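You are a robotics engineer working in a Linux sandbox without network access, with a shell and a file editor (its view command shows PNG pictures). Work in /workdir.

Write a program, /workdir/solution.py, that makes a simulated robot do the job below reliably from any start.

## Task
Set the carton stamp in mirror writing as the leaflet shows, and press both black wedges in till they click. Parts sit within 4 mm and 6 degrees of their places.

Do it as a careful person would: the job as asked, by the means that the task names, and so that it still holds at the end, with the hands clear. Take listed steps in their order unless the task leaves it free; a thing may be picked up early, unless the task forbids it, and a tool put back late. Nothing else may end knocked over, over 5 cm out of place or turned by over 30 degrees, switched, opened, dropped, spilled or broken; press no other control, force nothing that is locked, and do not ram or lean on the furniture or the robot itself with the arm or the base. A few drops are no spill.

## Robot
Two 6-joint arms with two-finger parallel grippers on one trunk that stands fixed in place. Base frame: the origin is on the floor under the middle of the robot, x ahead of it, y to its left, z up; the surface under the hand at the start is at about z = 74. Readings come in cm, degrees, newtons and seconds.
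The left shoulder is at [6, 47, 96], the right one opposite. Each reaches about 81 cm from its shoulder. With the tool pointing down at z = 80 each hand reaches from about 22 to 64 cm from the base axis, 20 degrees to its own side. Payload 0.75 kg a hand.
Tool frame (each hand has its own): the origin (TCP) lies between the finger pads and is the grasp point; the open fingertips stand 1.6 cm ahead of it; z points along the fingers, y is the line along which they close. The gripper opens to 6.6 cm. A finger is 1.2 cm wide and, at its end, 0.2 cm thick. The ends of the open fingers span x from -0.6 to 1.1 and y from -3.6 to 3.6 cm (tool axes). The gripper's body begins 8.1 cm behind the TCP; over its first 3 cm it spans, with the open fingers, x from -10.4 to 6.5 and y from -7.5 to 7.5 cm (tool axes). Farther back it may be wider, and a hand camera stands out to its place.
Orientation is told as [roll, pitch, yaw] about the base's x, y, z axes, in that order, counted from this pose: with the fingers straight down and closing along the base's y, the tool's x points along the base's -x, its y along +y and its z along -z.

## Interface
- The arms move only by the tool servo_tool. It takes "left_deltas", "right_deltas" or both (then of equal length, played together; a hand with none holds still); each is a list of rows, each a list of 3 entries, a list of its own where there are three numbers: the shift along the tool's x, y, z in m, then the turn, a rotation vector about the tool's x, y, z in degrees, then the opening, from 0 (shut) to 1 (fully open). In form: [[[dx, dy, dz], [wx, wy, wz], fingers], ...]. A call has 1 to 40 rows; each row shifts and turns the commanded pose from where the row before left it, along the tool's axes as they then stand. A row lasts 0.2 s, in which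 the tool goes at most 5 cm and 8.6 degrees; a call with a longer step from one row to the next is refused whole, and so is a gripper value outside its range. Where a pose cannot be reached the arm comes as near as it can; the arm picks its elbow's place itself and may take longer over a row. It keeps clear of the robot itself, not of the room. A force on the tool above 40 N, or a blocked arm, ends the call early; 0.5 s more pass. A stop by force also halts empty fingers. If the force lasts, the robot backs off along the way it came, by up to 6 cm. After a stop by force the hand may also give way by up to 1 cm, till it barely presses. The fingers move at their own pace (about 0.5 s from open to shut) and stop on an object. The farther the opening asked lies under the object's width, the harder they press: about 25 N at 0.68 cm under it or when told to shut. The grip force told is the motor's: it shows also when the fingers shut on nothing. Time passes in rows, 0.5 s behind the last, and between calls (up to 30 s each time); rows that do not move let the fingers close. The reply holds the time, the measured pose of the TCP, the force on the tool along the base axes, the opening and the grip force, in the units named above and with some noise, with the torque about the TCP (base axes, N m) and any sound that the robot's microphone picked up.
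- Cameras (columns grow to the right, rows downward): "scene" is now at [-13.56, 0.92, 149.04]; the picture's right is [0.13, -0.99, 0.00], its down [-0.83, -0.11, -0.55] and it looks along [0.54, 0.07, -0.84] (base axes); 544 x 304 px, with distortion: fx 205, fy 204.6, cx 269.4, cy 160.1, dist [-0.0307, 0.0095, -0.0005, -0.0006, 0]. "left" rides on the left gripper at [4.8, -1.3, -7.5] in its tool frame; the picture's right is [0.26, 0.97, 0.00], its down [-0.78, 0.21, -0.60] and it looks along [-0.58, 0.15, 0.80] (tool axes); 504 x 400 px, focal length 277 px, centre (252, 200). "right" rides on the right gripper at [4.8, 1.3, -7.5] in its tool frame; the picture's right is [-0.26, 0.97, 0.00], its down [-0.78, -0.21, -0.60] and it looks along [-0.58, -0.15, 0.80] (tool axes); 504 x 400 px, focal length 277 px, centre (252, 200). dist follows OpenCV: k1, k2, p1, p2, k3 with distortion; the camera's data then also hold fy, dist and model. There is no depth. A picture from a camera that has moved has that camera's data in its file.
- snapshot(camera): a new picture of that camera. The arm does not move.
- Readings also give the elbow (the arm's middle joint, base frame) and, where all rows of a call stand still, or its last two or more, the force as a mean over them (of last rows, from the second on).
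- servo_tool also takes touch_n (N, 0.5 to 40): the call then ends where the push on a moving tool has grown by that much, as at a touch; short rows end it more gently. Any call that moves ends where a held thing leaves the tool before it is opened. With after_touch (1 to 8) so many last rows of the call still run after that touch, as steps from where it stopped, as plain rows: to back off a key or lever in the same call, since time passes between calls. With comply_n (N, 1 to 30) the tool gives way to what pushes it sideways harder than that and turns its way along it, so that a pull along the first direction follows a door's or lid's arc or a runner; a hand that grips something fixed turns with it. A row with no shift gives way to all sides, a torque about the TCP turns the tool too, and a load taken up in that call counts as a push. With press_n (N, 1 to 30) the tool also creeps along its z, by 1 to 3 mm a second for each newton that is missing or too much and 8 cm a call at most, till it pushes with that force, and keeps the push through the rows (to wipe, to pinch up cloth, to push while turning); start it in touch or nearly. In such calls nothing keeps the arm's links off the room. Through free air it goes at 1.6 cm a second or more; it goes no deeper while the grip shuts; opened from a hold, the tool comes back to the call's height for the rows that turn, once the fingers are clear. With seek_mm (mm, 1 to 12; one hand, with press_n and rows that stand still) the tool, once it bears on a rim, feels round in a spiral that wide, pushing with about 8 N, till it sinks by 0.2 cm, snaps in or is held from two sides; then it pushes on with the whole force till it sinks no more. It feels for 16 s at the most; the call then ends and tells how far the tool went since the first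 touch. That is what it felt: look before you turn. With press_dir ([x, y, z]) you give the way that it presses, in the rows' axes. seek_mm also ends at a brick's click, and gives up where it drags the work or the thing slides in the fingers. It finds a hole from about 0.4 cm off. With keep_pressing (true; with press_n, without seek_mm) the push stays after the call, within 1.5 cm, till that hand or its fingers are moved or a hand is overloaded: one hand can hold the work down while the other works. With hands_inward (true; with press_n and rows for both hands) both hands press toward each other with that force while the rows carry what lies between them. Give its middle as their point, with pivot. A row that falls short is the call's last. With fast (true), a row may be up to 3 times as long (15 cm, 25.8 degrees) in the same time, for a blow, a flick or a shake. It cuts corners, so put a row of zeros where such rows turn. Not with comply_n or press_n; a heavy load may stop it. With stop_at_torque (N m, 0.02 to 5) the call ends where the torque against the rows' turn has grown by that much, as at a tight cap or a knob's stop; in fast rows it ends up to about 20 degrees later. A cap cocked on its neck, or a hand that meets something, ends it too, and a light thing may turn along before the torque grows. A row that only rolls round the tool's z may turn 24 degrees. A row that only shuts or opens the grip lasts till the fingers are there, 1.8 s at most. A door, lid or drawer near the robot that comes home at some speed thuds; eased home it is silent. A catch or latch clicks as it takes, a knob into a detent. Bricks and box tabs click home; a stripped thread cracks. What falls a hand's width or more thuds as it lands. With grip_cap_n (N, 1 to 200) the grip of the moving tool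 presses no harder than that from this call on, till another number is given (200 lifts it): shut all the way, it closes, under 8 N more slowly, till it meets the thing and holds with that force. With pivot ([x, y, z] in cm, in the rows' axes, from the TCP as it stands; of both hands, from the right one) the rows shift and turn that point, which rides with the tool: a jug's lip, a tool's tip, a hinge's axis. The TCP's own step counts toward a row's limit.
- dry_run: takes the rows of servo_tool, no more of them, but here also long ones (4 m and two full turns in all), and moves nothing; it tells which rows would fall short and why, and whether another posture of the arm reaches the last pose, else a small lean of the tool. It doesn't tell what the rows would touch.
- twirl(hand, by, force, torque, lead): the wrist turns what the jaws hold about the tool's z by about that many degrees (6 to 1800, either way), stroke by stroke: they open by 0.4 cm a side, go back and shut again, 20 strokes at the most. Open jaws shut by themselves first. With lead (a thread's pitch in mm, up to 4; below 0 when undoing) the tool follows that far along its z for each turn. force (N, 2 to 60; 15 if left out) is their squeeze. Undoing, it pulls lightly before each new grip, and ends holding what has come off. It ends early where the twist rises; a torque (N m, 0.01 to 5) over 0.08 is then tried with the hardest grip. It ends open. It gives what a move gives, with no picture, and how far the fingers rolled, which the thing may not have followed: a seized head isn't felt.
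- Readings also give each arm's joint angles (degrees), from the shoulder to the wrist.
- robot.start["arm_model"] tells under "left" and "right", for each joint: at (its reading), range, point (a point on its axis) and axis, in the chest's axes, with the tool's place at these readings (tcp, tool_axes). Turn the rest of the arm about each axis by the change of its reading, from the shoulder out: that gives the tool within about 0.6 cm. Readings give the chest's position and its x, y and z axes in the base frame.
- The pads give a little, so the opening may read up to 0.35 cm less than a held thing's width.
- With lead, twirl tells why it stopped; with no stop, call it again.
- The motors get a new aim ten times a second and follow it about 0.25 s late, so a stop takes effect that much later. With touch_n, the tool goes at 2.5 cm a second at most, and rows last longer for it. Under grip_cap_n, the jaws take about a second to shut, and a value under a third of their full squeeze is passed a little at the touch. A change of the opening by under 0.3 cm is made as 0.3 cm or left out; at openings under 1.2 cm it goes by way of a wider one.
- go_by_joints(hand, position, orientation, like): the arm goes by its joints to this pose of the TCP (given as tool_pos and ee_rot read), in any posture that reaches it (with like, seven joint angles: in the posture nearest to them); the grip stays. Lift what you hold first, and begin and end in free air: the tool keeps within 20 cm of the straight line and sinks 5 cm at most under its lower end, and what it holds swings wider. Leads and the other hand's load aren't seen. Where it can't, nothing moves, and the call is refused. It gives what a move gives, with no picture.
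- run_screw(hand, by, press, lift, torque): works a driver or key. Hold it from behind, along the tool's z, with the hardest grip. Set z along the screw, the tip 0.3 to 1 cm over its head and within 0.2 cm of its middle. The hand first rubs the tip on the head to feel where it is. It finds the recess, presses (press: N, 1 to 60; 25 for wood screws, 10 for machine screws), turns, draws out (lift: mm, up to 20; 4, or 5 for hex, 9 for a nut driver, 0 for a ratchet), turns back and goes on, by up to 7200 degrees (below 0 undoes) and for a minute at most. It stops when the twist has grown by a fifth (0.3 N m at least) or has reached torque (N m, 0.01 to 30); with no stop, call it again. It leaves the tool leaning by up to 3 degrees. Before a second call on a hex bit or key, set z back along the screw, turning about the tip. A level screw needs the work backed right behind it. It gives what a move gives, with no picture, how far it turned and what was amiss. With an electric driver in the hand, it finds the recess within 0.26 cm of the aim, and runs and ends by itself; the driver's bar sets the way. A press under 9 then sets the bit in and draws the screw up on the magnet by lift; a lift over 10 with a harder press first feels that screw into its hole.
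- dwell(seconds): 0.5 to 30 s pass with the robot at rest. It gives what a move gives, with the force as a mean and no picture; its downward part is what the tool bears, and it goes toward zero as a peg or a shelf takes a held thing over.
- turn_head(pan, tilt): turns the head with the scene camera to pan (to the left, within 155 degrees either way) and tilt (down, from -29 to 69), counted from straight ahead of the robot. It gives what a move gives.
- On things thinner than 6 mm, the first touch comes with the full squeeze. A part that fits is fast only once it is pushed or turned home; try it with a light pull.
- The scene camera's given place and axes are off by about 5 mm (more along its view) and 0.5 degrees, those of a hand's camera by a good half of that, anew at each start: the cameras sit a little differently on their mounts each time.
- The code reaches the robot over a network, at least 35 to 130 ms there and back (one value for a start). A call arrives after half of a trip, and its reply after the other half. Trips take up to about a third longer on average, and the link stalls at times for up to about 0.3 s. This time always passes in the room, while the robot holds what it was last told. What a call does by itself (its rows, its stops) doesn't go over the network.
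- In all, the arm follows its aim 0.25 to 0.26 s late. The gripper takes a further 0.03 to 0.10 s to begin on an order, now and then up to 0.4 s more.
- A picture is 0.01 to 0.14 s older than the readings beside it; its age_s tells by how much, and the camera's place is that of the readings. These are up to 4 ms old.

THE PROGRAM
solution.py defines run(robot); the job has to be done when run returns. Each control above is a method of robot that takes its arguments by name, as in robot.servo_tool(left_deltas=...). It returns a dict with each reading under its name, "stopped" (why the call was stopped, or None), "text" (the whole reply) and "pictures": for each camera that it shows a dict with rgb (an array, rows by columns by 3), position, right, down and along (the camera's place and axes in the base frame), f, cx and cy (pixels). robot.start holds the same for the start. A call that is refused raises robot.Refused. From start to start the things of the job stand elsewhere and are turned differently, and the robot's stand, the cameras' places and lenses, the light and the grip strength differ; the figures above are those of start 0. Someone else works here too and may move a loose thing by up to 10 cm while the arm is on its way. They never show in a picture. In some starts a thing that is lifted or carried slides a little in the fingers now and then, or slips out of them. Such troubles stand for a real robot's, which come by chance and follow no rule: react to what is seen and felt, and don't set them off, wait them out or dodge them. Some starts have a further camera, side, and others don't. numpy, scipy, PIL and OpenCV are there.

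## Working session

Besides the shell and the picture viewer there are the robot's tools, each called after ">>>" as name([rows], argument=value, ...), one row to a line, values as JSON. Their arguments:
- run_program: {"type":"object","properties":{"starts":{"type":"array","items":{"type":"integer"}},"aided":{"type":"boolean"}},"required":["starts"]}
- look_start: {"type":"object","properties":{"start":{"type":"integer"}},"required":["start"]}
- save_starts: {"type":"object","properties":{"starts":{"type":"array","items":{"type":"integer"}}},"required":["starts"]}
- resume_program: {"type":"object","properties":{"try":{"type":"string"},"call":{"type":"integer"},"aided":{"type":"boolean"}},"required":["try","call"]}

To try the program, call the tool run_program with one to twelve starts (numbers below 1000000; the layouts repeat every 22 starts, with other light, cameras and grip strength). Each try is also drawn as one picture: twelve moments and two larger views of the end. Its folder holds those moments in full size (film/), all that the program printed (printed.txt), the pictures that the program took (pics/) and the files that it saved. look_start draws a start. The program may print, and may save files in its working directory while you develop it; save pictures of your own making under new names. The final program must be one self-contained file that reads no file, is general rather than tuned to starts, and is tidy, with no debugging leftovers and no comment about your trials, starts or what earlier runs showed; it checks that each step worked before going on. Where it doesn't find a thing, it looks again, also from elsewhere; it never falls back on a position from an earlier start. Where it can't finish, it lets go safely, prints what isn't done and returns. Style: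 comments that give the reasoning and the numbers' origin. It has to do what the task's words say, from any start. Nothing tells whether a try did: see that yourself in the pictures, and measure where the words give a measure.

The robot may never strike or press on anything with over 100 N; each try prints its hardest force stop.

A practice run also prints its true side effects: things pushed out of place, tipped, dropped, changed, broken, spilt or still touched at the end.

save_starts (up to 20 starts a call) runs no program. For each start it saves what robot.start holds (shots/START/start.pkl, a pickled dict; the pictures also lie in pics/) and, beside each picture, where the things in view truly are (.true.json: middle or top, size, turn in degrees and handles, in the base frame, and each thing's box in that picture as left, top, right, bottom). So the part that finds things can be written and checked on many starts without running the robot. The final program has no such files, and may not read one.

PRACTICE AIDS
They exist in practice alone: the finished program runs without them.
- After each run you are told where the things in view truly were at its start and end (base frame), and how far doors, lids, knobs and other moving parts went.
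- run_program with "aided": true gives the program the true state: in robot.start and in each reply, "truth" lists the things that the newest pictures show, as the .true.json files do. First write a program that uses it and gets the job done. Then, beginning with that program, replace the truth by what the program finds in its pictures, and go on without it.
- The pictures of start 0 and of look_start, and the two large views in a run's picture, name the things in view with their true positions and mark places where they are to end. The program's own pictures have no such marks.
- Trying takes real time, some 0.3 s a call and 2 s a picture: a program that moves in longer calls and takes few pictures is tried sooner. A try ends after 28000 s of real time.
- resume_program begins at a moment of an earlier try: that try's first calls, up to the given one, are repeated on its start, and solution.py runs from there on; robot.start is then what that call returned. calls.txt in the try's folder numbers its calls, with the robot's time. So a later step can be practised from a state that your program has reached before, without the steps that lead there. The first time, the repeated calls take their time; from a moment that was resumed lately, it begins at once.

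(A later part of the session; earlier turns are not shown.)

```bash
cd /workdir; ls; ls src; wc -l src/*; cat src/a_geom.py src/b_things.py
```

```text
an1.py
an2.py
an3.py
an4.py
an5.py
an6.py
an7.py
dev.py
exp1.py
exp2.py
fit0.py
glyphs.pkl
hy.py
l4.pkl
lib0.py
mont.py
pics
runs
shots
solution.py
src
start0
t1.py
t2.py
t3.py
up.py
v
vt.py
a_geom.py
b_things.py
c_view.py
d_world.py
e_plan.py
  110 src/a_geom.py
  199 src/b_things.py
  289 src/c_view.py
  334 src/d_world.py
  247 src/e_plan.py
 1179 total
import itertools

import cv2
import numpy as np
from scipy.spatial import ConvexHull
from scipy.spatial.transform import Rotation

# ---------------------------------------------------------------------------------------------
# Geometry. Lengths are in cm, angles in degrees. A pose is a 4 x 4 matrix, and the helpers
# also take stacks of them, so that thousands of candidate poses can be tested at once.
# ---------------------------------------------------------------------------------------------
X, Y, Z = 0, 1, 2


def shift(x, y, z):
    x, y, z = np.broadcast_arrays(x, y, z)
    pose = np.tile(np.eye(4), x.shape + (1, 1))
    pose[..., :3, 3] = np.stack([x, y, z], -1)
    return pose


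def turn(axis, degrees):
    angle = np.radians(degrees)
    i, j = (axis + 1) % 3, (axis + 2) % 3
    pose = np.tile(np.eye(4), np.shape(angle) + (1, 1))
    pose[..., i, i] = pose[..., j, j] = np.cos(angle)
    pose[..., j, i] = np.sin(angle)
    pose[..., i, j] = -np.sin(angle)
    return pose


def inverse(pose):
    back = np.zeros_like(pose)
    back[..., :3, :3] = np.swapaxes(pose[..., :3, :3], -1, -2)
    back[..., :3, 3:] = -back[..., :3, :3] @ pose[..., :3, 3:]
    back[..., 3, 3] = 1
    return back


def carry(pose, points):
    """Points (n, 3) given in the frame of a pose, in the frame that the pose is given in."""
    return points @ np.swapaxes(pose[..., :3, :3], -1, -2) + pose[..., None, :3, 3]


def nudge(six):
    """The pose made of a shift and a rotation vector."""
    pose = shift(*six[:3])
    pose[:3, :3] = Rotation.from_rotvec(six[3:], degrees=True).as_matrix()
    return pose


def between(start, end):
    """The shift and rotation vector, in the axes of start, that lead from start to end."""
    step = inverse(start) @ end
    return np.r_[step[:3, 3], Rotation.from_matrix(step[:3, :3]).as_rotvec(degrees=True)]


def heading(pose, axis=X):
    return np.degrees(np.arctan2(pose[..., Y, axis], pose[..., X, axis]))


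def grid(*ranges):
    """Every combination of the values, as one flat array for each range."""
    return [values.ravel() for values in np.meshgrid(*ranges, indexing="ij")]


# ---------------------------------------------------------------------------------------------
# Kinematics. Link lengths and joint ranges are those of robot.start["arm_model"].
# ---------------------------------------------------------------------------------------------
SIDE = {"left": -1, "right": 1}
UPPER_ARM, FOREARM, HAND = 30.594, 30.0, 19.974
ELBOW_KINK = 11.31  # the elbow sits this far ahead of the upper arm's zero direction
FINGERS_DOWN = np.diag([-1.0, 1, -1, 1])  # the tool's axes at roll = pitch = yaw = 0


def shoulder(hand):
    return np.array([6.0, -47.0 * SIDE[hand], 96.0])


def forward(hand, joints):
    """Tool pose for the six joint angles."""
    q, side = np.moveaxis(np.asarray(joints, float), -1, 0), SIDE[hand]
    return (shift(*shoulder(hand)) @ turn(Z, side * q[0]) @ turn(Y, q[1] + ELBOW_KINK)
            @ shift(0, 0, UPPER_ARM) @ turn(Y, q[2] - ELBOW_KINK) @ shift(0, 0, FOREARM)
            @ turn(Z, side * q[3]) @ turn(Y, q[4]) @ turn(Z, side * q[5]) @ shift(0, 0, HAND))


def backward(hand, tool):
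    """Joint angles for a tool pose, elbow up and wrist bent forward; NaN if it is too far."""
    side = SIDE[hand]
    wrist = tool[..., :3, 3] - HAND * tool[..., :3, Z] - shoulder(hand)
    span = np.linalg.norm(wrist, axis=-1)
    with np.errstate(invalid="ignore"):
        bend = np.arccos((span**2 - UPPER_ARM**2 - FOREARM**2) / (2 * UPPER_ARM * FOREARM))
        rise = np.arccos((span**2 + UPPER_ARM**2 - FOREARM**2) / (2 * UPPER_ARM * span))
        waist, upper, bend = np.degrees([np.arctan2(wrist[..., Y], wrist[..., X]),
                                         np.arccos(wrist[..., Z] / span) - rise, bend])
        rest = inverse(turn(Z, waist) @ turn(Y, upper + bend)) @ tool
        roll, pitch, spin = np.degrees([np.arctan2(rest[..., Y, Z], rest[..., X, Z]),
                                        np.arccos(np.clip(rest[..., Z, Z], -1, 1)),
                                        np.arctan2(rest[..., Z, Y], -rest[..., Z, X])])
    return np.stack([side * waist, upper - ELBOW_KINK, bend + ELBOW_KINK,
                     side * roll, pitch, side * spin], -1)


def tool_reading(reply, hand):
    roll, pitch, yaw = reply[hand + "_ee_rot"]
    return (shift(*reply[hand + "_tool_pos"]) @ turn(Z, yaw) @ turn(Y, pitch) @ turn(X, roll)
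            @ FINGERS_DOWN)


# ---------------------------------------------------------------------------------------------
# The things of the job. Sizes were measured in close pictures. A thing's own frame lies in the
# middle of its box, with z up as it stands in the stamp; a block's y points to its letter's top.
# ---------------------------------------------------------------------------------------------
TABLE_TOP = 74.0
TABLE, WOOD, RED, GREY, DARK, HIDDEN = range(6)  # what a pixel shows
RELIEF = 0.3  # a letter stands this high on its block
GLYPH_CELL = 0.02

# The chase's x points away from the robot and its y to the left, away from the yellow bar.
CHASE_TOP, CHASE_FLOOR = 1.2, 0.0
ROW_X = (3.27, -3.27)  # middles of the far and the near channel
ROW_WIDTH, ROW_END = 4.1, 10.0

# The leaflet's steps as (row, parts), each row running from the yellow bar to the left: seen
# from the robot it reads FRAGILE over an arrow, GLASS and a goblet, in mirror writing.
STEPS = [(0, ["F", "R", "A", "G"]), (0, ["I", "L", "E"]), (0, ["wedge"]),
         (1, ["arrow", "G", "L", "A"]), (1, ["S", "S", "goblet"]), (1, ["wedge"])]


def bar(x0, x1, y0, y1):
    return np.array([(x0, y0), (x1, y0), (x1, y1), (x0, y1)])


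def arc(x, y, rx, ry, start, end):
    """A curved stroke, 0.5 wide like all strokes, along an ellipse."""
    angle = np.radians(np.linspace(start, end, 40))
    outer, inner = (np.c_[x + (rx + d) * np.cos(angle), y + (ry + d) * np.sin(angle)]
                    for d in (0.25, -0.25))
    return np.vstack([outer, inner[::-1]])


# Each block's width, and its mirrored sign as polygons on its top.
BLOCKS = {
    "F": (2.4, [bar(0.45, 0.95, -1.55, 1.55), bar(-0.95, 0.95, 1.05, 1.55),
                bar(-0.57, 0.5, -0.25, 0.25)]),
    "R": (2.8, [bar(0.65, 1.15, -1.55, 1.55), bar(-0.15, 0.7, 1.05, 1.55),
                bar(-0.15, 0.7, -0.25, 0.25), arc(-0.15, 0.65, 0.68, 0.65, 90, 270),
                [(-0.45, -0.2), (0.1, -0.2), (-0.6, -1.55), (-1.15, -1.55)]]),
    "A": (3.2, [[(-1.35, -1.55), (-0.35, 1.55), (0, 1.55), (0, 0.85), (-0.8, -1.55)],
                [(1.35, -1.55), (0.35, 1.55), (0, 1.55), (0, 0.85), (0.8, -1.55)],
                bar(-0.7, 0.7, -0.9, -0.4)]),
    "G": (3.0, [arc(0, 0, 1.0, 1.3, 130, -180), bar(-1.25, 0, -0.35, 0.15)]),
    "I": (1.4, [bar(-0.25, 0.25, -1.55, 1.55)]),
    "L": (2.2, [bar(0.35, 0.85, -1.55, 1.55), bar(-0.85, 0.85, -1.55, -1.05)]),
    "E": (2.6, [bar(0.55, 1.05, -1.55, 1.55), bar(-1.05, 1.05, 1.05, 1.55),
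                bar(-0.63, 0.6, -0.25, 0.25), bar(-1.05, 1.05, -1.55, -1.05)]),
    "S": (2.7, [arc(0, 0.65, 0.85, 0.65, 150, -90), arc(0, -0.65, 0.85, 0.65, 330, 90)]),
    "arrow": (1.8, [[(0, 1.55), (0.68, 0.3), (-0.68, 0.3)], bar(-0.25, 0.25, -0.95, 0.35),
                    bar(-0.65, 0.65, -1.55, -1.15)]),
    "goblet": (2.0, [[(-0.75, 1.55), (-0.75, 0.65), (-0.65, 0.25), (-0.4, -0.05), (0, -0.2),
                      (0.4, -0.05), (0.65, 0.25), (0.75, 0.65), (0.75, 1.55)],
                     bar(-0.14, 0.14, -1.3, 0), bar(-0.55, 0.55, -1.55, -1.2)]),
}
EITHER_WAY_ROUND = ("I", "S", "wedge")  # these look the same after a half turn


def box(low, high):
    return np.array(list(itertools.product(*zip(low, high))), float)


def along_edge(start, end, spacing):
    """Points on an edge, clear of its corners, and its direction at each of them."""
    length = np.linalg.norm(end - start)
    share = np.linspace(0.12, length - 0.12, max(2, round(length / spacing)))[:, None] / length
    return start + share * (end - start), np.tile((end - start) / length, (len(share), 1))


def stack(rows):
    """Joins a list of tuples of arrays into one array for each place in the tuples."""
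    return [np.concatenate(column) for column in zip(*rows)]


class Shape:
    """A convex body of one colour, with or without a red sign on its top."""

    def __init__(self, corners, colour, sign=(), spacing=0.25):
        self.corners, self.colour = corners, colour
        self.size = 2 * np.abs(corners).max(0)
        self.top = corners[:, Z].max()
        planes = np.unique(ConvexHull(corners).equations.round(6) + 0.0, axis=0)
        self.normals, self.offsets = planes[:, :3], -planes[:, 3]
        on_face = np.abs(corners @ self.normals.T - self.offsets) < 1e-3
        edges = []
        for a, b in itertools.combinations(range(len(corners)), 2):
            faces = np.flatnonzero(on_face[a] & on_face[b])
            if len(faces) == 2:
                points, tangents = along_edge(corners[a], corners[b], spacing)
                edges.append((points, tangents, np.tile(self.normals[faces], (len(points), 1, 1))))
        self.edges = stack(edges)
        self.glyph = None
        if sign:
            self.draw(sign)

    def draw(self, sign):
        """Rasters the sign and samples its outline, leaving out the corners."""
        self.glyph = np.zeros((201, 201), np.uint8)
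        for polygon in sign:
            cells = np.round((np.array(polygon) / GLYPH_CELL + 100) * 16).astype(np.int32)
            cv2.fillPoly(self.glyph, [cells], 1, shift=4)
        marks = []
        for line in cv2.findContours(self.glyph, cv2.RETR_LIST, cv2.CHAIN_APPROX_NONE)[0]:
            line = (line[:, 0] - 100) * GLYPH_CELL
            ahead, behind = np.roll(line, -6, 0), np.roll(line, 6, 0)
            keep = np.flatnonzero(np.linalg.norm(ahead + behind - 2 * line, axis=1) < 0.055)[::8]
            tangents = np.c_[ahead - behind, np.zeros(len(line))][keep]
            marks.append((np.c_[line[keep], np.full(len(keep), self.top)],
                          tangents / np.linalg.norm(tangents, axis=1, keepdims=True)))
        points, tangents = stack(marks)
        outward = np.cross(tangents, [0, 0, 1])
        outward[self.inked(points + 0.06 * outward)] *= -1
        self.marks = points, tangents, outward

    def inked(self, points):
        cells = np.clip(points[..., :2] / GLYPH_CELL + 100.5, 0, 200).astype(int)
        return self.glyph[cells[..., Y], cells[..., X]] > 0

    def cast(self, poses, eye, rays):
        """For each pose and ray: how far the ray runs to the body (or inf), and what it meets."""
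        origin = np.einsum("hji,hj->hi", poses[:, :3, :3], eye - poses[:, :3, 3])
        rays = (rays @ poses[:, :3, :3]).astype(np.float32)
        near, far = np.zeros(rays.shape[:2], np.float32), np.full(rays.shape[:2], 1e4, np.float32)
        with np.errstate(divide="ignore", invalid="ignore"):
            for normal, offset in zip(self.normals.astype(np.float32), self.offsets):
                slope = rays @ normal
                reach = (offset - origin @ normal).astype(np.float32)[:, None] / slope
                near = np.where(slope < 0, np.maximum(near, reach), near)
                far = np.where(slope > 0, np.minimum(far, reach), far)
        depth = np.where(near < far, near, np.inf)
        colour = np.full(depth.shape, self.colour)
        if self.glyph is not None:
            for height in (self.top + 0.04, self.top + RELIEF):
                reach = (height - origin[:, Z:]) / (rays[..., Z] + 1e-9)
                red = (reach > 0) & (reach < depth) & self.inked(
                    origin[:, None, :2] + reach[..., None] * rays[..., :2])
                depth, colour = np.where(red, reach, depth), np.where(red, RED, colour)
        return depth, colour

    def outline(self, eye):
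        """The edges that show from eye: points, tangents, and directions away from the thing."""
        points, tangents, faces = self.edges
        facing = np.einsum("nfi,ni->nf", faces, eye - points) > 0
        rim = facing[:, 0] != facing[:, 1]
        lines = [(points[rim], tangents[rim], faces[rim].sum(1))]
        if self.glyph is not None and eye[Z] > self.top + 1:
            # The sign's walls are red too: where one faces the eye, the red ends at its foot.
            points, tangents, outward = self.marks
            averted = np.sum(outward * (eye - points), 1, keepdims=True) < 0
            lines.append((points + averted * [0, 0, RELIEF], tangents, outward))
        return stack(lines)


SHAPES = {kind: Shape(box((-width / 2, -2, -1.25), (width / 2, 2, 1.25 - RELIEF)), WOOD, sign)
          for kind, (width, sign) in BLOCKS.items()}
SHAPES["wedge"] = Shape(np.vstack([box((-1.1, -2, -0.75), (1.1, 2, 1.6)),
                                   box((-0.75, -2, -1.6), (0.75, 2, -1.6))[::2]]), DARK)
SHAPES["chase"] = Shape(box((-6.9, -11.6, -CHASE_TOP), (6.9, 11.6, CHASE_TOP)), GREY, spacing=0.4)


def chase_marks():
    """Edges of the yellow bar and of the brass pads on which the wedges come to sit."""
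    lines = []
    for corners, height in [(bar(-5.53, 5.53, -11.58, -10.41), CHASE_TOP),
                            (bar(1.9, 4.72, 8.16, 9.59), CHASE_FLOOR + 0.1),
                            (bar(-4.72, -1.9, 8.16, 9.59), CHASE_FLOOR + 0.1)]:
        corners = np.c_[corners, np.full(4, height)]
        lines += [along_edge(corners[k - 1], corners[k], 0.3) for k in range(4)]
    points, tangents = stack(lines)
    return points, tangents, np.cross(tangents, [0, 0, 1])


CHASE_MARKS = chase_marks()


def resting_ways(kind):
    """The part's poses on a level top at z = 0, upright first."""
    ways = np.array([turn(X, 0), turn(Y, 90), turn(Y, -90), turn(X, 90), turn(X, -90),
                     turn(X, 180)])
    ways[:, Z, 3] = np.abs(ways[:, Z, :3]) @ SHAPES[kind].size / 2
    return ways


class Thing:
    """A part or the chase, and where it is believed to be."""

    def __init__(self, kind, pose):
        self.kind, self.pose = kind, pose
        self.read_from = np.inf  # from how near a block's sign was read
        self.sureness = 0.0  # by how much a wedge's pose has beaten the other ways that it may lie

    @property
    def shape(self):
        return SHAPES[self.kind]

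    @property
    def place(self):
        return self.pose[:3, 3]
```

```bash
cd /workdir; cat src/c_view.py
```

```text
# ---------------------------------------------------------------------------------------------
# Pictures of the hand cameras. A thing is first matched by the colours that it would show, and
# its pose is then fitted to its edges, which are found to a fraction of a pixel.
# ---------------------------------------------------------------------------------------------
FINGERTIP = np.array([0.35, 0, 1.6])  # the middle of the fingers' ends, in the tool frame

# How well a pixel's colour (column) agrees with the expected one (row). Shadow makes the chase
# dark and gloss makes a wedge grey, so those two agree in part. Red counts double, because it
# alone tells blocks of like size apart.
AGREEMENT = np.array([[1, 0, 0, 0, 0, 0], [0, 1, 0, 0.2, 0.2, 0], [0, 0, 2, 0, 0, 0],
                      [0, 0, 0, 1, 0.6, 0], [0, 0, 0, 0.7, 1, 0]])


def finger_corners(gap, side, depth, front, back, inner, outer):
    """A finger's cross-section at some depth behind its end."""
    return [(x, side * (gap / 2 + y), FINGERTIP[Z] - depth)
            for x in (front, back) for y in (inner, outer)]


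def finger_hulls(gap):
    """Convex pieces that enclose the fingers, which widen from their ends like pyramids."""
    sections = [(0, 0.82, -0.13, 0, 0.32), (5, 1.87, -1.88, 0.3, 2.6), (7.6, 3.6, -3.2, 0.3, 4.5)]
    return [np.array(finger_corners(gap, side, *sections[k])
                     + finger_corners(gap, side, *sections[k + 1]))
            for side in (-1, 1) for k in (0, 1)]


def finger_edges(gap):
    """The three edges of each finger that the hand's own camera sees against the room."""
    lines = []
    for side in (-1, 1):
        front, back = np.array([0.82, gap / 2, 1.6]), np.array([-0.13, gap / 2, 1.6])
        flank = front + [0, 0.32, 0]
        for start, end, outward in [(flank, flank + [0.53, 1.0, -2.5], (1, 1, 1)),
                                    (front, back, (0, -1, 1)),
                                    (back, back + [-1.22, 0.35, -3.5], (-1, -1, 0))]:
            points, tangents = along_edge(start, end, 0.2)
            lines.append([rows * [1, side, 1] for rows in
                          (points, tangents, np.tile(outward, (len(points), 1)))])
    return stack(lines)


def chroma(rgb):
    """Log ratios red/green and green/blue, which do not change with light and shadow."""
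    smooth = cv2.GaussianBlur(rgb.astype(np.float32), (0, 0), 0.8) + 4
    return (np.log(smooth[..., 0] / smooth[..., 1]), np.log(smooth[..., 1] / smooth[..., 2]),
            smooth.mean(2))


def table_colour(rgb):
    """Chroma and brightness of the teal table: the white balance for a camera."""
    channels = chroma(rgb)
    teal = channels[0] < np.percentile(channels[0], 15) + 0.12
    return [float(np.median(channel[teal])) for channel in channels]


def camera_pose(picture):
    axes = np.c_[picture["right"], picture["down"], picture["along"]]
    pose = shift(*picture["position"])
    pose[:3, :3] = Rotation.from_matrix(axes).as_matrix()
    return pose


def sample(image, pixels):
    pixels = pixels.astype(np.float32)
    return cv2.remap(image, pixels[..., 0], pixels[..., 1], cv2.INTER_LINEAR,
                     borderMode=cv2.BORDER_REPLICATE)


class View:
    """One picture, with the pose of its camera and a colour class for each pixel."""

    def __init__(self, picture, camera, table):
        self.rgb, self.camera = picture["rgb"].astype(np.float32), camera
        self.focal = picture["f"]
        self.centre = np.array([picture["cx"], picture["cy"]]) - 0.5
        warm, yellow, bright = chroma(picture["rgb"])
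        warm, yellow = warm - table[0], yellow - table[1]
        self.features = {"warm": warm, "yellow": 0.5 * yellow, "dark": -0.4 * np.log(bright)}
        # Against the table, (warm, yellow) is about (0.4, 0.1) for grey and black, (0.57, 0.33)
        # for wood, (1.4, 0.3) for red and (0.6, 1) for brass; the limits lie halfway between.
        teal = warm < 0.2
        level = np.median(bright[teal]) if teal.mean() > 0.05 else table[2]
        wood = (yellow > np.where(bright > level, 0.13, 0.24)) & (bright > level / 3)
        self.colours = np.select([teal, yellow > 0.62, warm > 0.95, wood, bright < 0.55 * level],
                                 [TABLE, GREY, RED, WOOD, DARK], GREY).astype(np.uint8)

    @property
    def eye(self):
        return self.camera[:3, 3]

    def pixels(self, points):
        local = (points - self.eye) @ self.camera[:3, :3]
        return local[..., :2] / np.maximum(local[..., 2:], 0.3) * self.focal + self.centre

    def rays(self, pixels):
        local = np.c_[(pixels - self.centre) / self.focal, np.ones(len(pixels))]
        return local @ self.camera[:3, :3].T

    def on_level(self, pixels, height):
        rays = self.rays(pixels)
        return self.eye + rays * (height - self.eye[Z]) / np.minimum(rays[:, Z:], -1e-3)

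    def fill(self, image, points, value, margin):
        hull = cv2.convexHull(self.pixels(points).round().astype(np.int32))
        cv2.fillConvexPoly(image, hull, value)
        cv2.polylines(image, [hull], True, value, 2 * margin + 1)

    def colour_at(self, pixels):
        column, row = np.moveaxis(pixels.round().astype(int), -1, 0)
        rows, columns = self.colours.shape
        inside = (row >= 0) & (row < rows) & (column >= 0) & (column < columns)
        return np.where(inside, self.colours[row * inside, column * inside], HIDDEN)

    def scene(self, things, pixels):
        """Depth and colour that these things, on the bare table, would give at the pixels."""
        rays = self.rays(pixels)
        depth, colour = np.full(len(rays), np.inf), np.full(len(rays), TABLE)
        for thing in things:
            corners = self.pixels(carry(thing.pose, thing.shape.corners))
            if np.any(corners.min(0) > pixels.max(0)) or np.any(corners.max(0) < pixels.min(0)):
                continue
            near, shown = (rows[0] for rows in thing.shape.cast(thing.pose[None], self.eye, rays))
            if thing.kind == "chase":
                near = self.into_channels(thing, rays, near)
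            colour, depth = np.where(near < depth, shown, colour), np.minimum(near, depth)
        return depth, colour

    def into_channels(self, chase, rays, depth):
        """Rays that meet the chase's box over a channel run on to its floor."""
        met = carry(inverse(chase.pose), self.eye + np.minimum(depth, 1e3)[:, None] * rays)
        through = ((np.abs(np.abs(met[:, X]) - ROW_X[0]) < ROW_WIDTH / 2)
                   & (np.abs(met[:, Y]) < ROW_END))
        return np.where(through, depth + (CHASE_TOP - CHASE_FLOOR) / np.abs(rays[:, Z]), depth)

    def edges(self, points, tangents, outward, feature, reach):
        """Looks across each expected edge, up to reach pixels, for a fall of the feature.

        Returns which were found, where, and the edges' outward normals in the picture.
        """
        expected = self.pixels(points)
        normals = (self.pixels(points + 0.01 * tangents) - expected)[:, ::-1] * [1, -1]
        normals /= np.linalg.norm(normals, axis=1, keepdims=True) + 1e-9
        normals *= np.sign(np.sum((self.pixels(points + 0.01 * outward) - expected) * normals, 1,
                                  keepdims=True))

        def across(image, offsets):
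            return sample(image, expected[:, None] + normals[:, None] * offsets[..., None])

        offsets = np.arange(-reach - 1.5, reach + 1.6, 0.5)
        profile = across(self.features[feature], offsets[None])
        fall, offsets = profile[:, :-6] - profile[:, 6:], offsets[3:-3]
        best = np.argmax(fall * (1 - 0.4 * (offsets / reach)**2), 1)
        offset, found = offsets[best], fall[np.arange(len(best)), best] > 0.1
        for _ in range(2):
            # The edge lies where the colours on its two sides are mixed half and half.
            colours = across(self.rgb, offset[:, None] + np.arange(-2.5, 2.6, 0.5))
            inner, outer = colours[:, :2].mean(1)[:, None], colours[:, -2:].mean(1)[:, None]
            share = (np.sum((colours - outer) * (inner - outer), 2)
                     / (np.sum((inner - outer)**2, 2) + 1e-6))
            offset = offset + 3.5 * (np.clip(share[:, 2:-2], -0.1, 1.1).mean(1) - 0.5)
        seen = expected + normals * offset[:, None]
        for side in (-3, 3):
            found &= self.colour_at(seen + side * normals) != HIDDEN
        return found, seen, normals

    def slopes(self, points, normals):
        """How far each point moves along its normal in the picture for 1 cm along x, y and z."""
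        local = (points - self.eye) @ self.camera[:3, :3]
        inward = np.sum(normals * local[:, :2], 1) / local[:, Z]
        return (np.c_[normals, -inward] * self.focal / local[:, Z:]) @ self.camera[:3, :3].T


def displaced(pose, six, axes):
    """The pose shifted along and turned about the given axes, which run through its middle."""
    six = np.atleast_2d(six)
    moved = np.broadcast_to(pose, (len(six), 4, 4)).copy()
    spin = Rotation.from_rotvec(six[:, 3:] @ axes.T, degrees=True).as_matrix()
    moved[:, :3, :3] = spin @ moved[:, :3, :3]
    moved[:, :3, 3] += six[:, :3] @ axes.T
    return moved


class Patch:
    """Some hundred pixels round a place, against which poses of one thing are scored."""

    def __init__(self, view, points, others, count=700):
        corners = view.pixels(points)
        low, high = corners.min(0).clip(-150, 650), corners.max(0).clip(-150, 650)
        stride = max(1.0, np.sqrt(np.prod(high - low) / count))
        self.random = np.random.default_rng(0)
        pixels = np.stack(grid(*(np.arange(a, b + stride, stride) for a, b in zip(low, high))), 1)
        self.pixels = (pixels + self.random.uniform(-0.5, 0.5, pixels.shape) * stride).round()
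        self.eye, self.rays = view.eye, view.rays(self.pixels)
        self.seen = view.colour_at(self.pixels)
        self.depth, expected = view.scene(others, self.pixels)
        self.explained = AGREEMENT[expected, self.seen]

    def render(self, shape, poses):
        depth, colour = shape.cast(poses, self.eye, self.rays)
        return np.isfinite(depth), (depth < self.depth) & (self.seen != HIDDEN), colour

    def gain(self, shape, poses):
        """How many more pixels are explained with the thing at each pose than without it."""
        _, shown, colour = self.render(shape, poses)
        return np.sum(shown * (AGREEMENT[colour, self.seen] - self.explained), 1)

    def judge(self, shape, pose):
        """The share of the thing that is in sight, and how well it matches there (0 to 1)."""
        covered, shown, colour = (rows[0] for rows in self.render(shape, pose[None]))
        match = np.minimum(AGREEMENT[colour, self.seen], 1)[shown].sum() / max(1, shown.sum())
        red, seen_red = shown & (colour == RED), shown & (self.seen == RED)
        if np.sum(red | seen_red) > 0.08 * shown.sum():
            match = min(match, 0.25 + np.sum(red & seen_red) / np.sum(red | seen_red))
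        return shown.sum() / max(1, covered.sum()), match

    def search(self, shape, poses, slack, axes=np.eye(3), rounds=4):
        """Climbs from the best of the poses by random steps that start at slack and shrink."""
        gains = self.gain(shape, poses)
        for scale in np.geomspace(1, 0.15, rounds):
            best = np.argsort(-gains, kind="stable")[:3]
            steps = self.random.normal(size=(16 * len(best), 6)) * slack * scale
            tries = displaced(np.repeat(poses[best], 16, 0), steps, axes)
            poses = np.concatenate([poses[best], tries])
            gains = np.r_[gains[best], self.gain(shape, tries)]
        return poses[np.argmax(gains)], gains.max()


def measure(view, thing, others, reach):
    """A thing's edges in the view: model points, normals and the pixels where they were seen."""
    eye = carry(inverse(thing.pose), view.eye[None])[0]
    lines = [(*thing.shape.outline(eye), "warm")]
    if thing.kind == "chase":
        lines.append((*CHASE_MARKS, "yellow"))
    found = []
    for local, tangents, outward, feature in lines:
        points, axes = carry(thing.pose, local), thing.pose[:3, :3]
        good, seen, normals = view.edges(points, tangents @ axes.T, outward @ axes.T, feature,
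                                         reach)
        distance = (points - view.eye) @ view.camera[:3, Z]
        blockers = others + [thing] * (feature == "yellow")
        for side in (-2, 2):
            depth, _ = view.scene(blockers, view.pixels(points) + side * normals)
            good &= (distance > 2) & (depth > distance - 0.4)
        found.append((local[good], normals[good], seen[good]))
    return stack(found)


def twist_slopes(slopes, points, centre, axes):
    """Pixel movement for shifts along (cm) and turns about (degrees) axes through centre."""
    return np.c_[slopes @ axes, np.radians(np.cross(points - centre, slopes)) @ axes]


def misfit(view, thing, others):
    """Fits a resting thing to its edges; returns how far they still miss, on average in px^2."""
    anchor, change = thing.pose, np.zeros(6)
    prior = np.diag(1 / np.array([1, 1, 0.3, 1, 1, 10])**2)
    for reach in (6, 3, 3):
        local, normals, seen = measure(view, thing, others, reach)
        for _ in range(2):
            points = carry(thing.pose, local)
            miss = np.sum((seen - view.pixels(points)) * normals, 1)
            rows = twist_slopes(view.slopes(points, normals), points, thing.place, np.eye(3))
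            weight = 1 / (1 + (2 * miss / reach)**2)
            change += np.linalg.solve(prior + rows.T @ (weight[:, None] * rows),
                                      rows.T @ (weight * miss) - prior @ change)
            thing.pose = displaced(anchor, change, np.eye(3))[0]
    thing.pose = displaced(anchor, change * (ON_TABLE > 0), np.eye(3))[0]
    lost = max(0, 0.85 * len(thing.shape.outline(carry(inverse(anchor), view.eye[None])[0])[0])
               - len(miss))
    return (np.minimum(miss**2, 4).sum() + 4 * lost + change @ prior @ change) / (len(miss) + lost)


def true_mount(picture, mount, gap, table):
    """The camera's pose on the hand, shifted till the fingers lie where the picture has them."""
    view, lines = View(picture, mount.copy(), table), finger_edges(gap)
    for reach in (20, 12, 6, 3, 3):
        good, seen, normals = view.edges(*lines, "dark", reach)
        points, seen, normals = lines[0][good], seen[good], normals[good]
        for _ in range(4):
            miss = np.sum((view.pixels(points) - seen) * normals, 1)
            slopes, weight = view.slopes(points, normals), 1 / (1 + (6 * miss / reach)**2)
            stiffness = 10.0  # a mount is off by some 0.3 cm
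            view.camera[:3, 3] += np.linalg.solve(
                slopes.T @ (weight[:, None] * slopes) + stiffness * np.eye(3),
                slopes.T @ (weight * miss) - stiffness * (view.eye - mount[:3, 3]))
    return view.camera, np.sum(np.abs(miss) < 1) / len(good)
```

```bash
cd /workdir; cat src/d_world.py
```

```text
# ---------------------------------------------------------------------------------------------
# What the robot knows. The hands truly lie up to 1 cm and 6 degrees from where they are read,
# so each picture also corrects a model of its arm: a Kalman filter whose state holds the errors
# of both arms and the pose of the chase, which serves as their common landmark.
# ---------------------------------------------------------------------------------------------
# An arm's errors and their likely sizes: an offset for each joint, sag of shoulder, elbow and
# wrist under their load, and a rest (shift and turn of the tool) that holds only nearby.
ERROR_SIZE = np.array([0.7, 0.7, 1, 2, 2, 3] + [0.7, 0.7, 1] + [0.12] * 3 + [0.35] * 3)
ERRORS = {"left": slice(0, 15), "right": slice(15, 30)}
CHASE_STATE = slice(30, 33)  # x, y, heading

# How far a thing may lie from where it is expected, as shifts and turns.
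ON_TABLE = np.array([1, 1, 0, 0, 0, 8])
ANYHOW = np.array([0.6, 0.6, 0.4, 12, 12, 12])
IN_CHASE = np.array([0.1, 0.6, 0, 0, 0, 1])
IN_HAND = np.array([0.4, 0.08, 0.4, 1.5, 7, 1.5])  # tool axes: the jaws fix y and two turns

FAR = 48  # beyond this distance a letter's strokes are under 3 px wide
WORK_AREA = np.array([[20.5, -57], [79, 57]])  # the table top in front of the robot's platform


def joint_errors(errors, joints):
    """By how much the true joint angles exceed their readings."""
    upper = np.sin(np.radians(joints[..., 1] + ELBOW_KINK))
    fore = np.sin(np.radians(joints[..., 1] + joints[..., 2]))
    hand = forward("left", joints * [0, 1, 1, 1, 1, 0])[..., X, Z]
    load = np.stack([0 * upper, 0.5 * upper + 0.35 * fore + 0.15 * hand, 0.7 * fore + 0.3 * hand,
                     0 * upper, hand, 0 * upper], -1)
    return errors[:6] + load * [0, errors[6], errors[7], 0, errors[8], 0]


def in_area(points, margin=0.0):
    return np.all((points[..., :2] > WORK_AREA[0] + margin)
                  & (points[..., :2] < WORK_AREA[1] - margin), -1)


class World:
    def __init__(self):
        self.state = np.zeros(33)
        self.covariance = np.diag(np.r_[ERROR_SIZE, ERROR_SIZE, 1, 1, 1]**2)
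        self.last_joints = {}
        self.chase = None
        self.loose = []  # parts that still have to be set
        self.rows = [[], []]  # parts that stand in the channels, from right to left
        self.held = None

    def things(self):
        things = [self.chase, self.held] + self.rows[0] + self.rows[1] + self.loose
        return [thing for thing in things if thing is not None]

    def tool(self, hand, joints, state=None):
        """Where the tool truly is when the joints read these angles."""
        errors = (self.state if state is None else state)[ERRORS[hand]]
        return forward(hand, joints + joint_errors(errors, joints)) @ nudge(errors[9:])

    def joints(self, hand, tool):
        """The joint readings at which the tool truly has this pose."""
        errors = self.state[ERRORS[hand]]
        true = backward(hand, tool @ inverse(nudge(errors[9:])))
        return true - joint_errors(errors, true - errors[:6])

    def arm_moved(self, hand, joints):
        """The local part of an arm's error fades as the arm leaves the place of its last look."""
        travel = np.abs(joints - self.last_joints.get(hand, joints)).sum()
        self.last_joints[hand] = joints
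        rest, keep = np.arange(33)[ERRORS[hand]][9:], 0.95 * np.exp(-travel / 60)
        fade = np.ones(33)
        fade[rest] = keep
        self.state *= fade
        self.covariance *= np.outer(fade, fade)
        self.covariance[rest, rest] += (1 - keep**2) * ERROR_SIZE[9:]**2

    def chase_may_have_moved(self, distance):
        self.covariance[CHASE_STATE, CHASE_STATE] += np.diag([1, 1, 9]) * distance**2

    def place_chase(self, x, y, angle):
        self.state[CHASE_STATE] = x, y, angle
        self.chase.pose = shift(x, y, TABLE_TOP + CHASE_TOP) @ turn(Z, angle)

    def fit(self, view, hand, joints, mount, free, reaches):
        """Fits the arm's errors, the chase and the free things to the edges in the view.

        free lists (thing, slack, axes, held); a held thing rides with the camera.
        """
        start, size = self.state.copy(), len(self.state)
        anchors = [inverse(view.camera) @ thing.pose if held else thing.pose
                   for thing, _, _, held in free]
        prior = np.zeros((size + 6 * len(free) + 1,) * 2)
        prior[:size, :size] = np.linalg.inv(self.covariance)
        # The last unknown is how far blur makes all edges seem to lie outward, in pixels.
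        slacks = np.concatenate([slack for _, slack, _, _ in free] + [[0.3]])
        prior[size:, size:] = np.diag(1 / np.maximum(slacks, 0.01)**2)
        change = np.zeros(len(prior))
        camera_slopes = np.array([between(view.camera, self.tool(hand, joints, start + step) @ mount)
                                  for step in 0.01 * np.eye(size)]).T / 0.01
        fitted = [thing for thing, _, _, _ in free] + [self.chase] * (self.chase is not None)
        present = self.things()
        for reach in reaches:
            edges = [measure(view, thing, [other for other in present if other is not thing], reach)
                     for thing in fitted]
            for _ in range(3):
                information, pull = prior.copy(), -prior @ change
                for k, (thing, (local, normals, seen)) in enumerate(zip(fitted, edges)):
                    points = carry(thing.pose, local)
                    miss = np.sum((seen - view.pixels(points)) * normals, 1) - change[-1]
                    slopes, rows = view.slopes(points, normals), np.zeros((len(miss), len(prior)))
                    rows[:, -1] = 1
                    axes, held = free[k][2:] if k < len(free) else (np.eye(3), False)
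                    own = twist_slopes(slopes, points, thing.place, axes)
                    if k < len(free):
                        rows[:, size + 6 * k:size + 6 * k + 6] = own
                    if not held:
                        rows[:, :size] = -twist_slopes(slopes, points, view.eye,
                                                       view.camera[:3, :3]) @ camera_slopes
                    if thing is self.chase:
                        rows[:, CHASE_STATE] = own[:, [0, 1, 5]]
                    # Edges count as good to 1 px, as neighbours err alike; strays count less.
                    weight = 1 / (1 + (4 * miss / reach)**2)
                    information += rows.T @ (weight[:, None] * rows)
                    pull += rows.T @ (weight * miss)
                change += np.linalg.solve(information, pull)
                self.state = start + change[:size]
                view.camera = self.tool(hand, joints) @ mount
                if self.chase is not None:
                    self.place_chase(*self.state[CHASE_STATE])
                for k, ((thing, _, axes, held), anchor) in enumerate(zip(free, anchors)):
                    thing.pose = displaced(view.camera @ anchor if held else anchor,
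                                           change[size + 6 * k:size + 6 * k + 6], axes)[0]
        self.covariance = np.linalg.inv(information)[:size, :size]

    def patch(self, view, thing, margin, count=700):
        corners = thing.shape.corners + margin * np.sign(thing.shape.corners)
        others = [other for other in self.things() if other is not thing]
        return Patch(view, carry(thing.pose, corners), others, count)

    def find_chase(self, view):
        """Looks for the chase anywhere near the middle of the table, about square to the robot."""
        shape = SHAPES["chase"]
        x, y, angle = grid(np.arange(40, 67, 2.0), np.arange(-18, 19, 2.0), [-20, -10, 0, 10, 20])
        area = box((33, -30, TABLE_TOP), (72, 30, TABLE_TOP))
        patch = Patch(view, area, [], 2500)
        patch.seen[~in_area(view.on_level(patch.pixels, TABLE_TOP))] = HIDDEN
        pose, _ = patch.search(shape, shift(x, y, TABLE_TOP + CHASE_TOP) @ turn(Z, angle),
                               ON_TABLE / 2)
        shown, match = patch.judge(shape, pose)
        if shown > 0.7 and match > 0.7:
            self.chase = self.chase or Thing("chase", pose)
            self.place_chase(*pose[:2, 3], heading(pose))
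            self.chase_may_have_moved(3)

    def over_chase(self, point, margin):
        if self.chase is None:
            return False
        local = carry(inverse(self.chase.pose), point[None])[0]
        return bool(np.all(np.abs(local[:2]) < self.chase.shape.size[:2] / 2 + margin))

    def slack(self, part):
        if part not in self.loose:
            return IN_CHASE
        level = np.abs(part.pose[Z, :3]).max() > 0.9995
        low = carry(part.pose, part.shape.corners)[:, Z].min() < TABLE_TOP + RELIEF + 0.1
        return ON_TABLE if level and low else ANYHOW

    def track_held(self, view, axes):
        """Finds the held part in the jaws, where it may have slid."""
        part = self.held
        for spread in (1, 2.5):
            patch = self.patch(view, part, 0.8 * spread, 1200)
            pose, _ = patch.search(part.shape, part.pose[None], IN_HAND * spread / 1.5, axes, 6)
            shown, match = patch.judge(part.shape, pose)
            if shown > 0.2 and match > 0.75:
                part.pose = pose
                return True
        return False

    def track(self, view):
        """Finds the known parts again, and forgets loose ones that are plainly not there."""
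        found = []
        for part in self.rows[0] + self.rows[1] + self.loose:
            distance = np.linalg.norm(part.place - view.eye)
            corners = view.pixels(carry(part.pose, part.shape.corners))
            if distance > FAR or np.mean(view.colour_at(corners) != HIDDEN) < 0.25:
                continue
            patch = self.patch(view, part, 1.0)
            pose, _ = patch.search(part.shape, part.pose[None], self.slack(part) / 2)
            shown, match = patch.judge(part.shape, pose)
            if shown > 0.45 and match > 0.7:
                part.pose = pose
                found.append(part)
                if part in self.loose and shown > 0.95:
                    self.read_again(view, patch, part, distance)
            elif part in self.loose:
                shown, match = patch.judge(part.shape, part.pose)
                if shown > 0.6 and match < 0.65:
                    self.loose.remove(part)
        return found

    def read_again(self, view, patch, part, distance):
        """A nearer look may correct which block this is, or which way a wedge lies."""
        if part.kind == "wedge":
            self.weigh_wedge(view, part)
        elif distance < 0.75 * part.read_from and self.slack(part) is ON_TABLE:
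            pixels = patch.pixels[patch.render(part.shape, part.pose[None])[1][0]]
            again = self.recognise(view, pixels, list(BLOCKS), part)
            if again is not None:
                part.kind, part.pose, part.read_from = again.kind, again.pose, distance

    def weigh_wedge(self, view, part):
        """Only its chamfers tell a wedge's foot, so each way it may lie is fitted to the edges."""
        if self.slack(part) is not ON_TABLE:
            return
        others = [other for other in self.things() if other is not part]
        patch, trials = self.patch(view, part, 1.0), []
        angles = np.arange(0, 180, 7.5)
        for way in resting_ways("wedge")[[0, 1, 3, 5]]:
            poses = shift(*part.place[:2], TABLE_TOP) @ turn(Z, angles) @ way
            gains = patch.gain(part.shape, poses)
            best = np.argmax(gains)
            second = np.argmax(np.where(np.abs(np.sin(np.radians(angles - angles[best]))) > 0.5,
                                        gains, -np.inf))
            halves = (0,) if abs(way[Z, Z]) > 0.5 else (0, 180)
            for k, half in itertools.product((best, second), halves):
                trial = Thing("wedge", displaced(poses[k], [0, 0, 0, 0, 0, half], np.eye(3))[0])
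                trials.append((misfit(view, trial, others), trial.pose))

        def alike(one, other):
            return one[:3, Z] @ other[:3, Z] > 0.9 and abs(one[:3, Y] @ other[:3, Y]) > 0.9

        least, pose = min(trials, key=lambda trial: trial[0])
        lead = (min(miss for miss, other in trials if not alike(pose, other)) - least) / (least + 0.1)
        self.dbg = (round(least, 2), round(lead, 2), alike(pose, part.pose))
        if alike(pose, part.pose):
            part.pose, part.sureness = pose, part.sureness + lead
        else:
            if lead > part.sureness:
                part.pose = pose
            part.sureness = abs(part.sureness - lead)

    def strange_blobs(self, view, colours):
        """Pixel lists of the patches of these colours that no known thing accounts for."""
        mask = np.isin(view.colours, colours)
        if DARK in colours and self.chase is not None:
            # Over the chase, only the darkest pixels can be told from it.
            over = np.zeros(mask.shape, np.uint8)
            view.fill(over, carry(self.chase.pose, self.chase.shape.corners), 1, 3)
            mask &= (over == 0) | (view.colours == DARK)
        mask = mask.astype(np.uint8)
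        for thing in self.things():
            if thing is not self.chase:
                view.fill(mask, carry(thing.pose, thing.shape.corners), 0, 2)
        mask = cv2.morphologyEx(mask, cv2.MORPH_OPEN, np.ones((5, 5), np.uint8))
        count, index = cv2.connectedComponents(mask)
        for label in range(1, count):
            pixels = np.argwhere(index == label)[:, ::-1].astype(float)
            place = view.on_level(pixels.mean(0)[None], TABLE_TOP + 1.1)[0]
            area = len(pixels) * ((place - view.eye) @ view.camera[:3, Z] / view.focal)**2
            cut_off = np.mean(view.colour_at(pixels[::5] + bar(-3, 3, -3, 3)[:, None]) == HIDDEN)
            if (in_area(place) and np.linalg.norm(place - view.eye) < FAR and 2.5 < area < 50
                    and cut_off < 0.02):
                yield pixels

    def recognise(self, view, pixels, kinds, instead=None):
        """The part that explains a blob, if one of these kinds does."""
        middle = pixels.mean(0)[None]
        place = view.on_level(middle, TABLE_TOP + 1.1)[0]
        on_chase = self.over_chase(view.on_level(middle, TABLE_TOP + 3)[0], 1.5)
        patch = Patch(view, place + box((-2.9, -2.9, -1.2), (2.9, 2.9, 2.5 + 2 * on_chase)),
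                      [thing for thing in self.things() if thing is not instead], 1100)
        # Most parts rest as they were laid out. Only if that fails are the other faces tried,
        # and on the chase, where a fallen part may lie askew, other heights and tilts.
        attempts = [([1] if kinds == ["wedge"] else [0], [0], ON_TABLE / 4),
                    (range(6), [0], ON_TABLE / 4)]
        if on_chase:
            attempts.append((range(6), [1.2, 2.4, 3.7], ANYHOW / 1.5))
        best = None
        for faces, heights, slack in attempts:
            starts = []
            for kind, face, height in itertools.product(kinds, faces, heights):
                way = resting_ways(kind)[face]
                x, y, _ = view.on_level(middle, TABLE_TOP + height + way[Z, 3] - 0.1)[0]
                poses = shift(x, y, TABLE_TOP + height) @ turn(Z, np.arange(0, 360, 10)) @ way
                gains = patch.gain(SHAPES[kind], poses)
                starts += [(gains[k], kind, poses[k]) for k in np.argsort(-gains)[:2]]
            for _, kind, pose in sorted(starts, key=lambda start: -start[0])[:5 + len(faces)]:
                pose, gain = patch.search(SHAPES[kind], pose[None], slack, rounds=5)
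                if best is None or gain > best[0]:
                    best = gain, kind, pose
            _, kind, pose = best
            shown, match = patch.judge(SHAPES[kind], pose)
            depth, _ = SHAPES[kind].cast(pose[None], view.eye, view.rays(pixels[::3]))
            if shown > 0.7 and match > 0.78 and np.isfinite(depth).mean() > 0.85:
                return Thing(kind, pose)
        return None

    def count(self, kind):
        """How many more parts of this kind are known than the leaflet asks for."""
        return (sum(thing.kind == kind for thing in self.things())
                - sum(kinds.count(kind) for _, kinds in STEPS))

    def discover(self, view):
        """Adds the parts that the view shows for the first time, as long as any is missing."""
        found = []
        for colours, kinds in (((WOOD, RED), list(BLOCKS)), ((DARK, GREY), ["wedge"])):
            if all(self.count(kind) >= 0 for kind in kinds):
                continue
            for pixels in self.strange_blobs(view, colours):
                part = self.recognise(view, pixels, kinds)
                if part is not None:
                    part.read_from = np.linalg.norm(part.place - view.eye)
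                    self.loose.append(part)
                    found.append(part)
                    if part.kind == "wedge":
                        self.weigh_wedge(view, part)
        return found

    def take_in(self, view, hand, joints, mount):
        """Updates everything from one picture. Returns the parts that were seen in it."""
        tool = view.camera @ inverse(mount)
        free = []
        if self.held is not None and self.track_held(view, tool[:3, :3]):
            free.append((self.held, 2 * IN_HAND, tool[:3, :3], True))
        if self.chase is None:
            self.find_chase(view)
        if self.chase is not None:
            # The chase alone first sets the camera right; its edges count in the fit below.
            covariance = self.covariance
            self.fit(view, hand, joints, mount, free, (12, 6))
            self.covariance = covariance
        parts = self.track(view) + self.discover(view)
        free += [(part, 2 * self.slack(part), np.eye(3), False) for part in parts]
        self.fit(view, hand, joints, mount, free, (6, 3, 2))
        return [part for part, _, _, _ in free]
```

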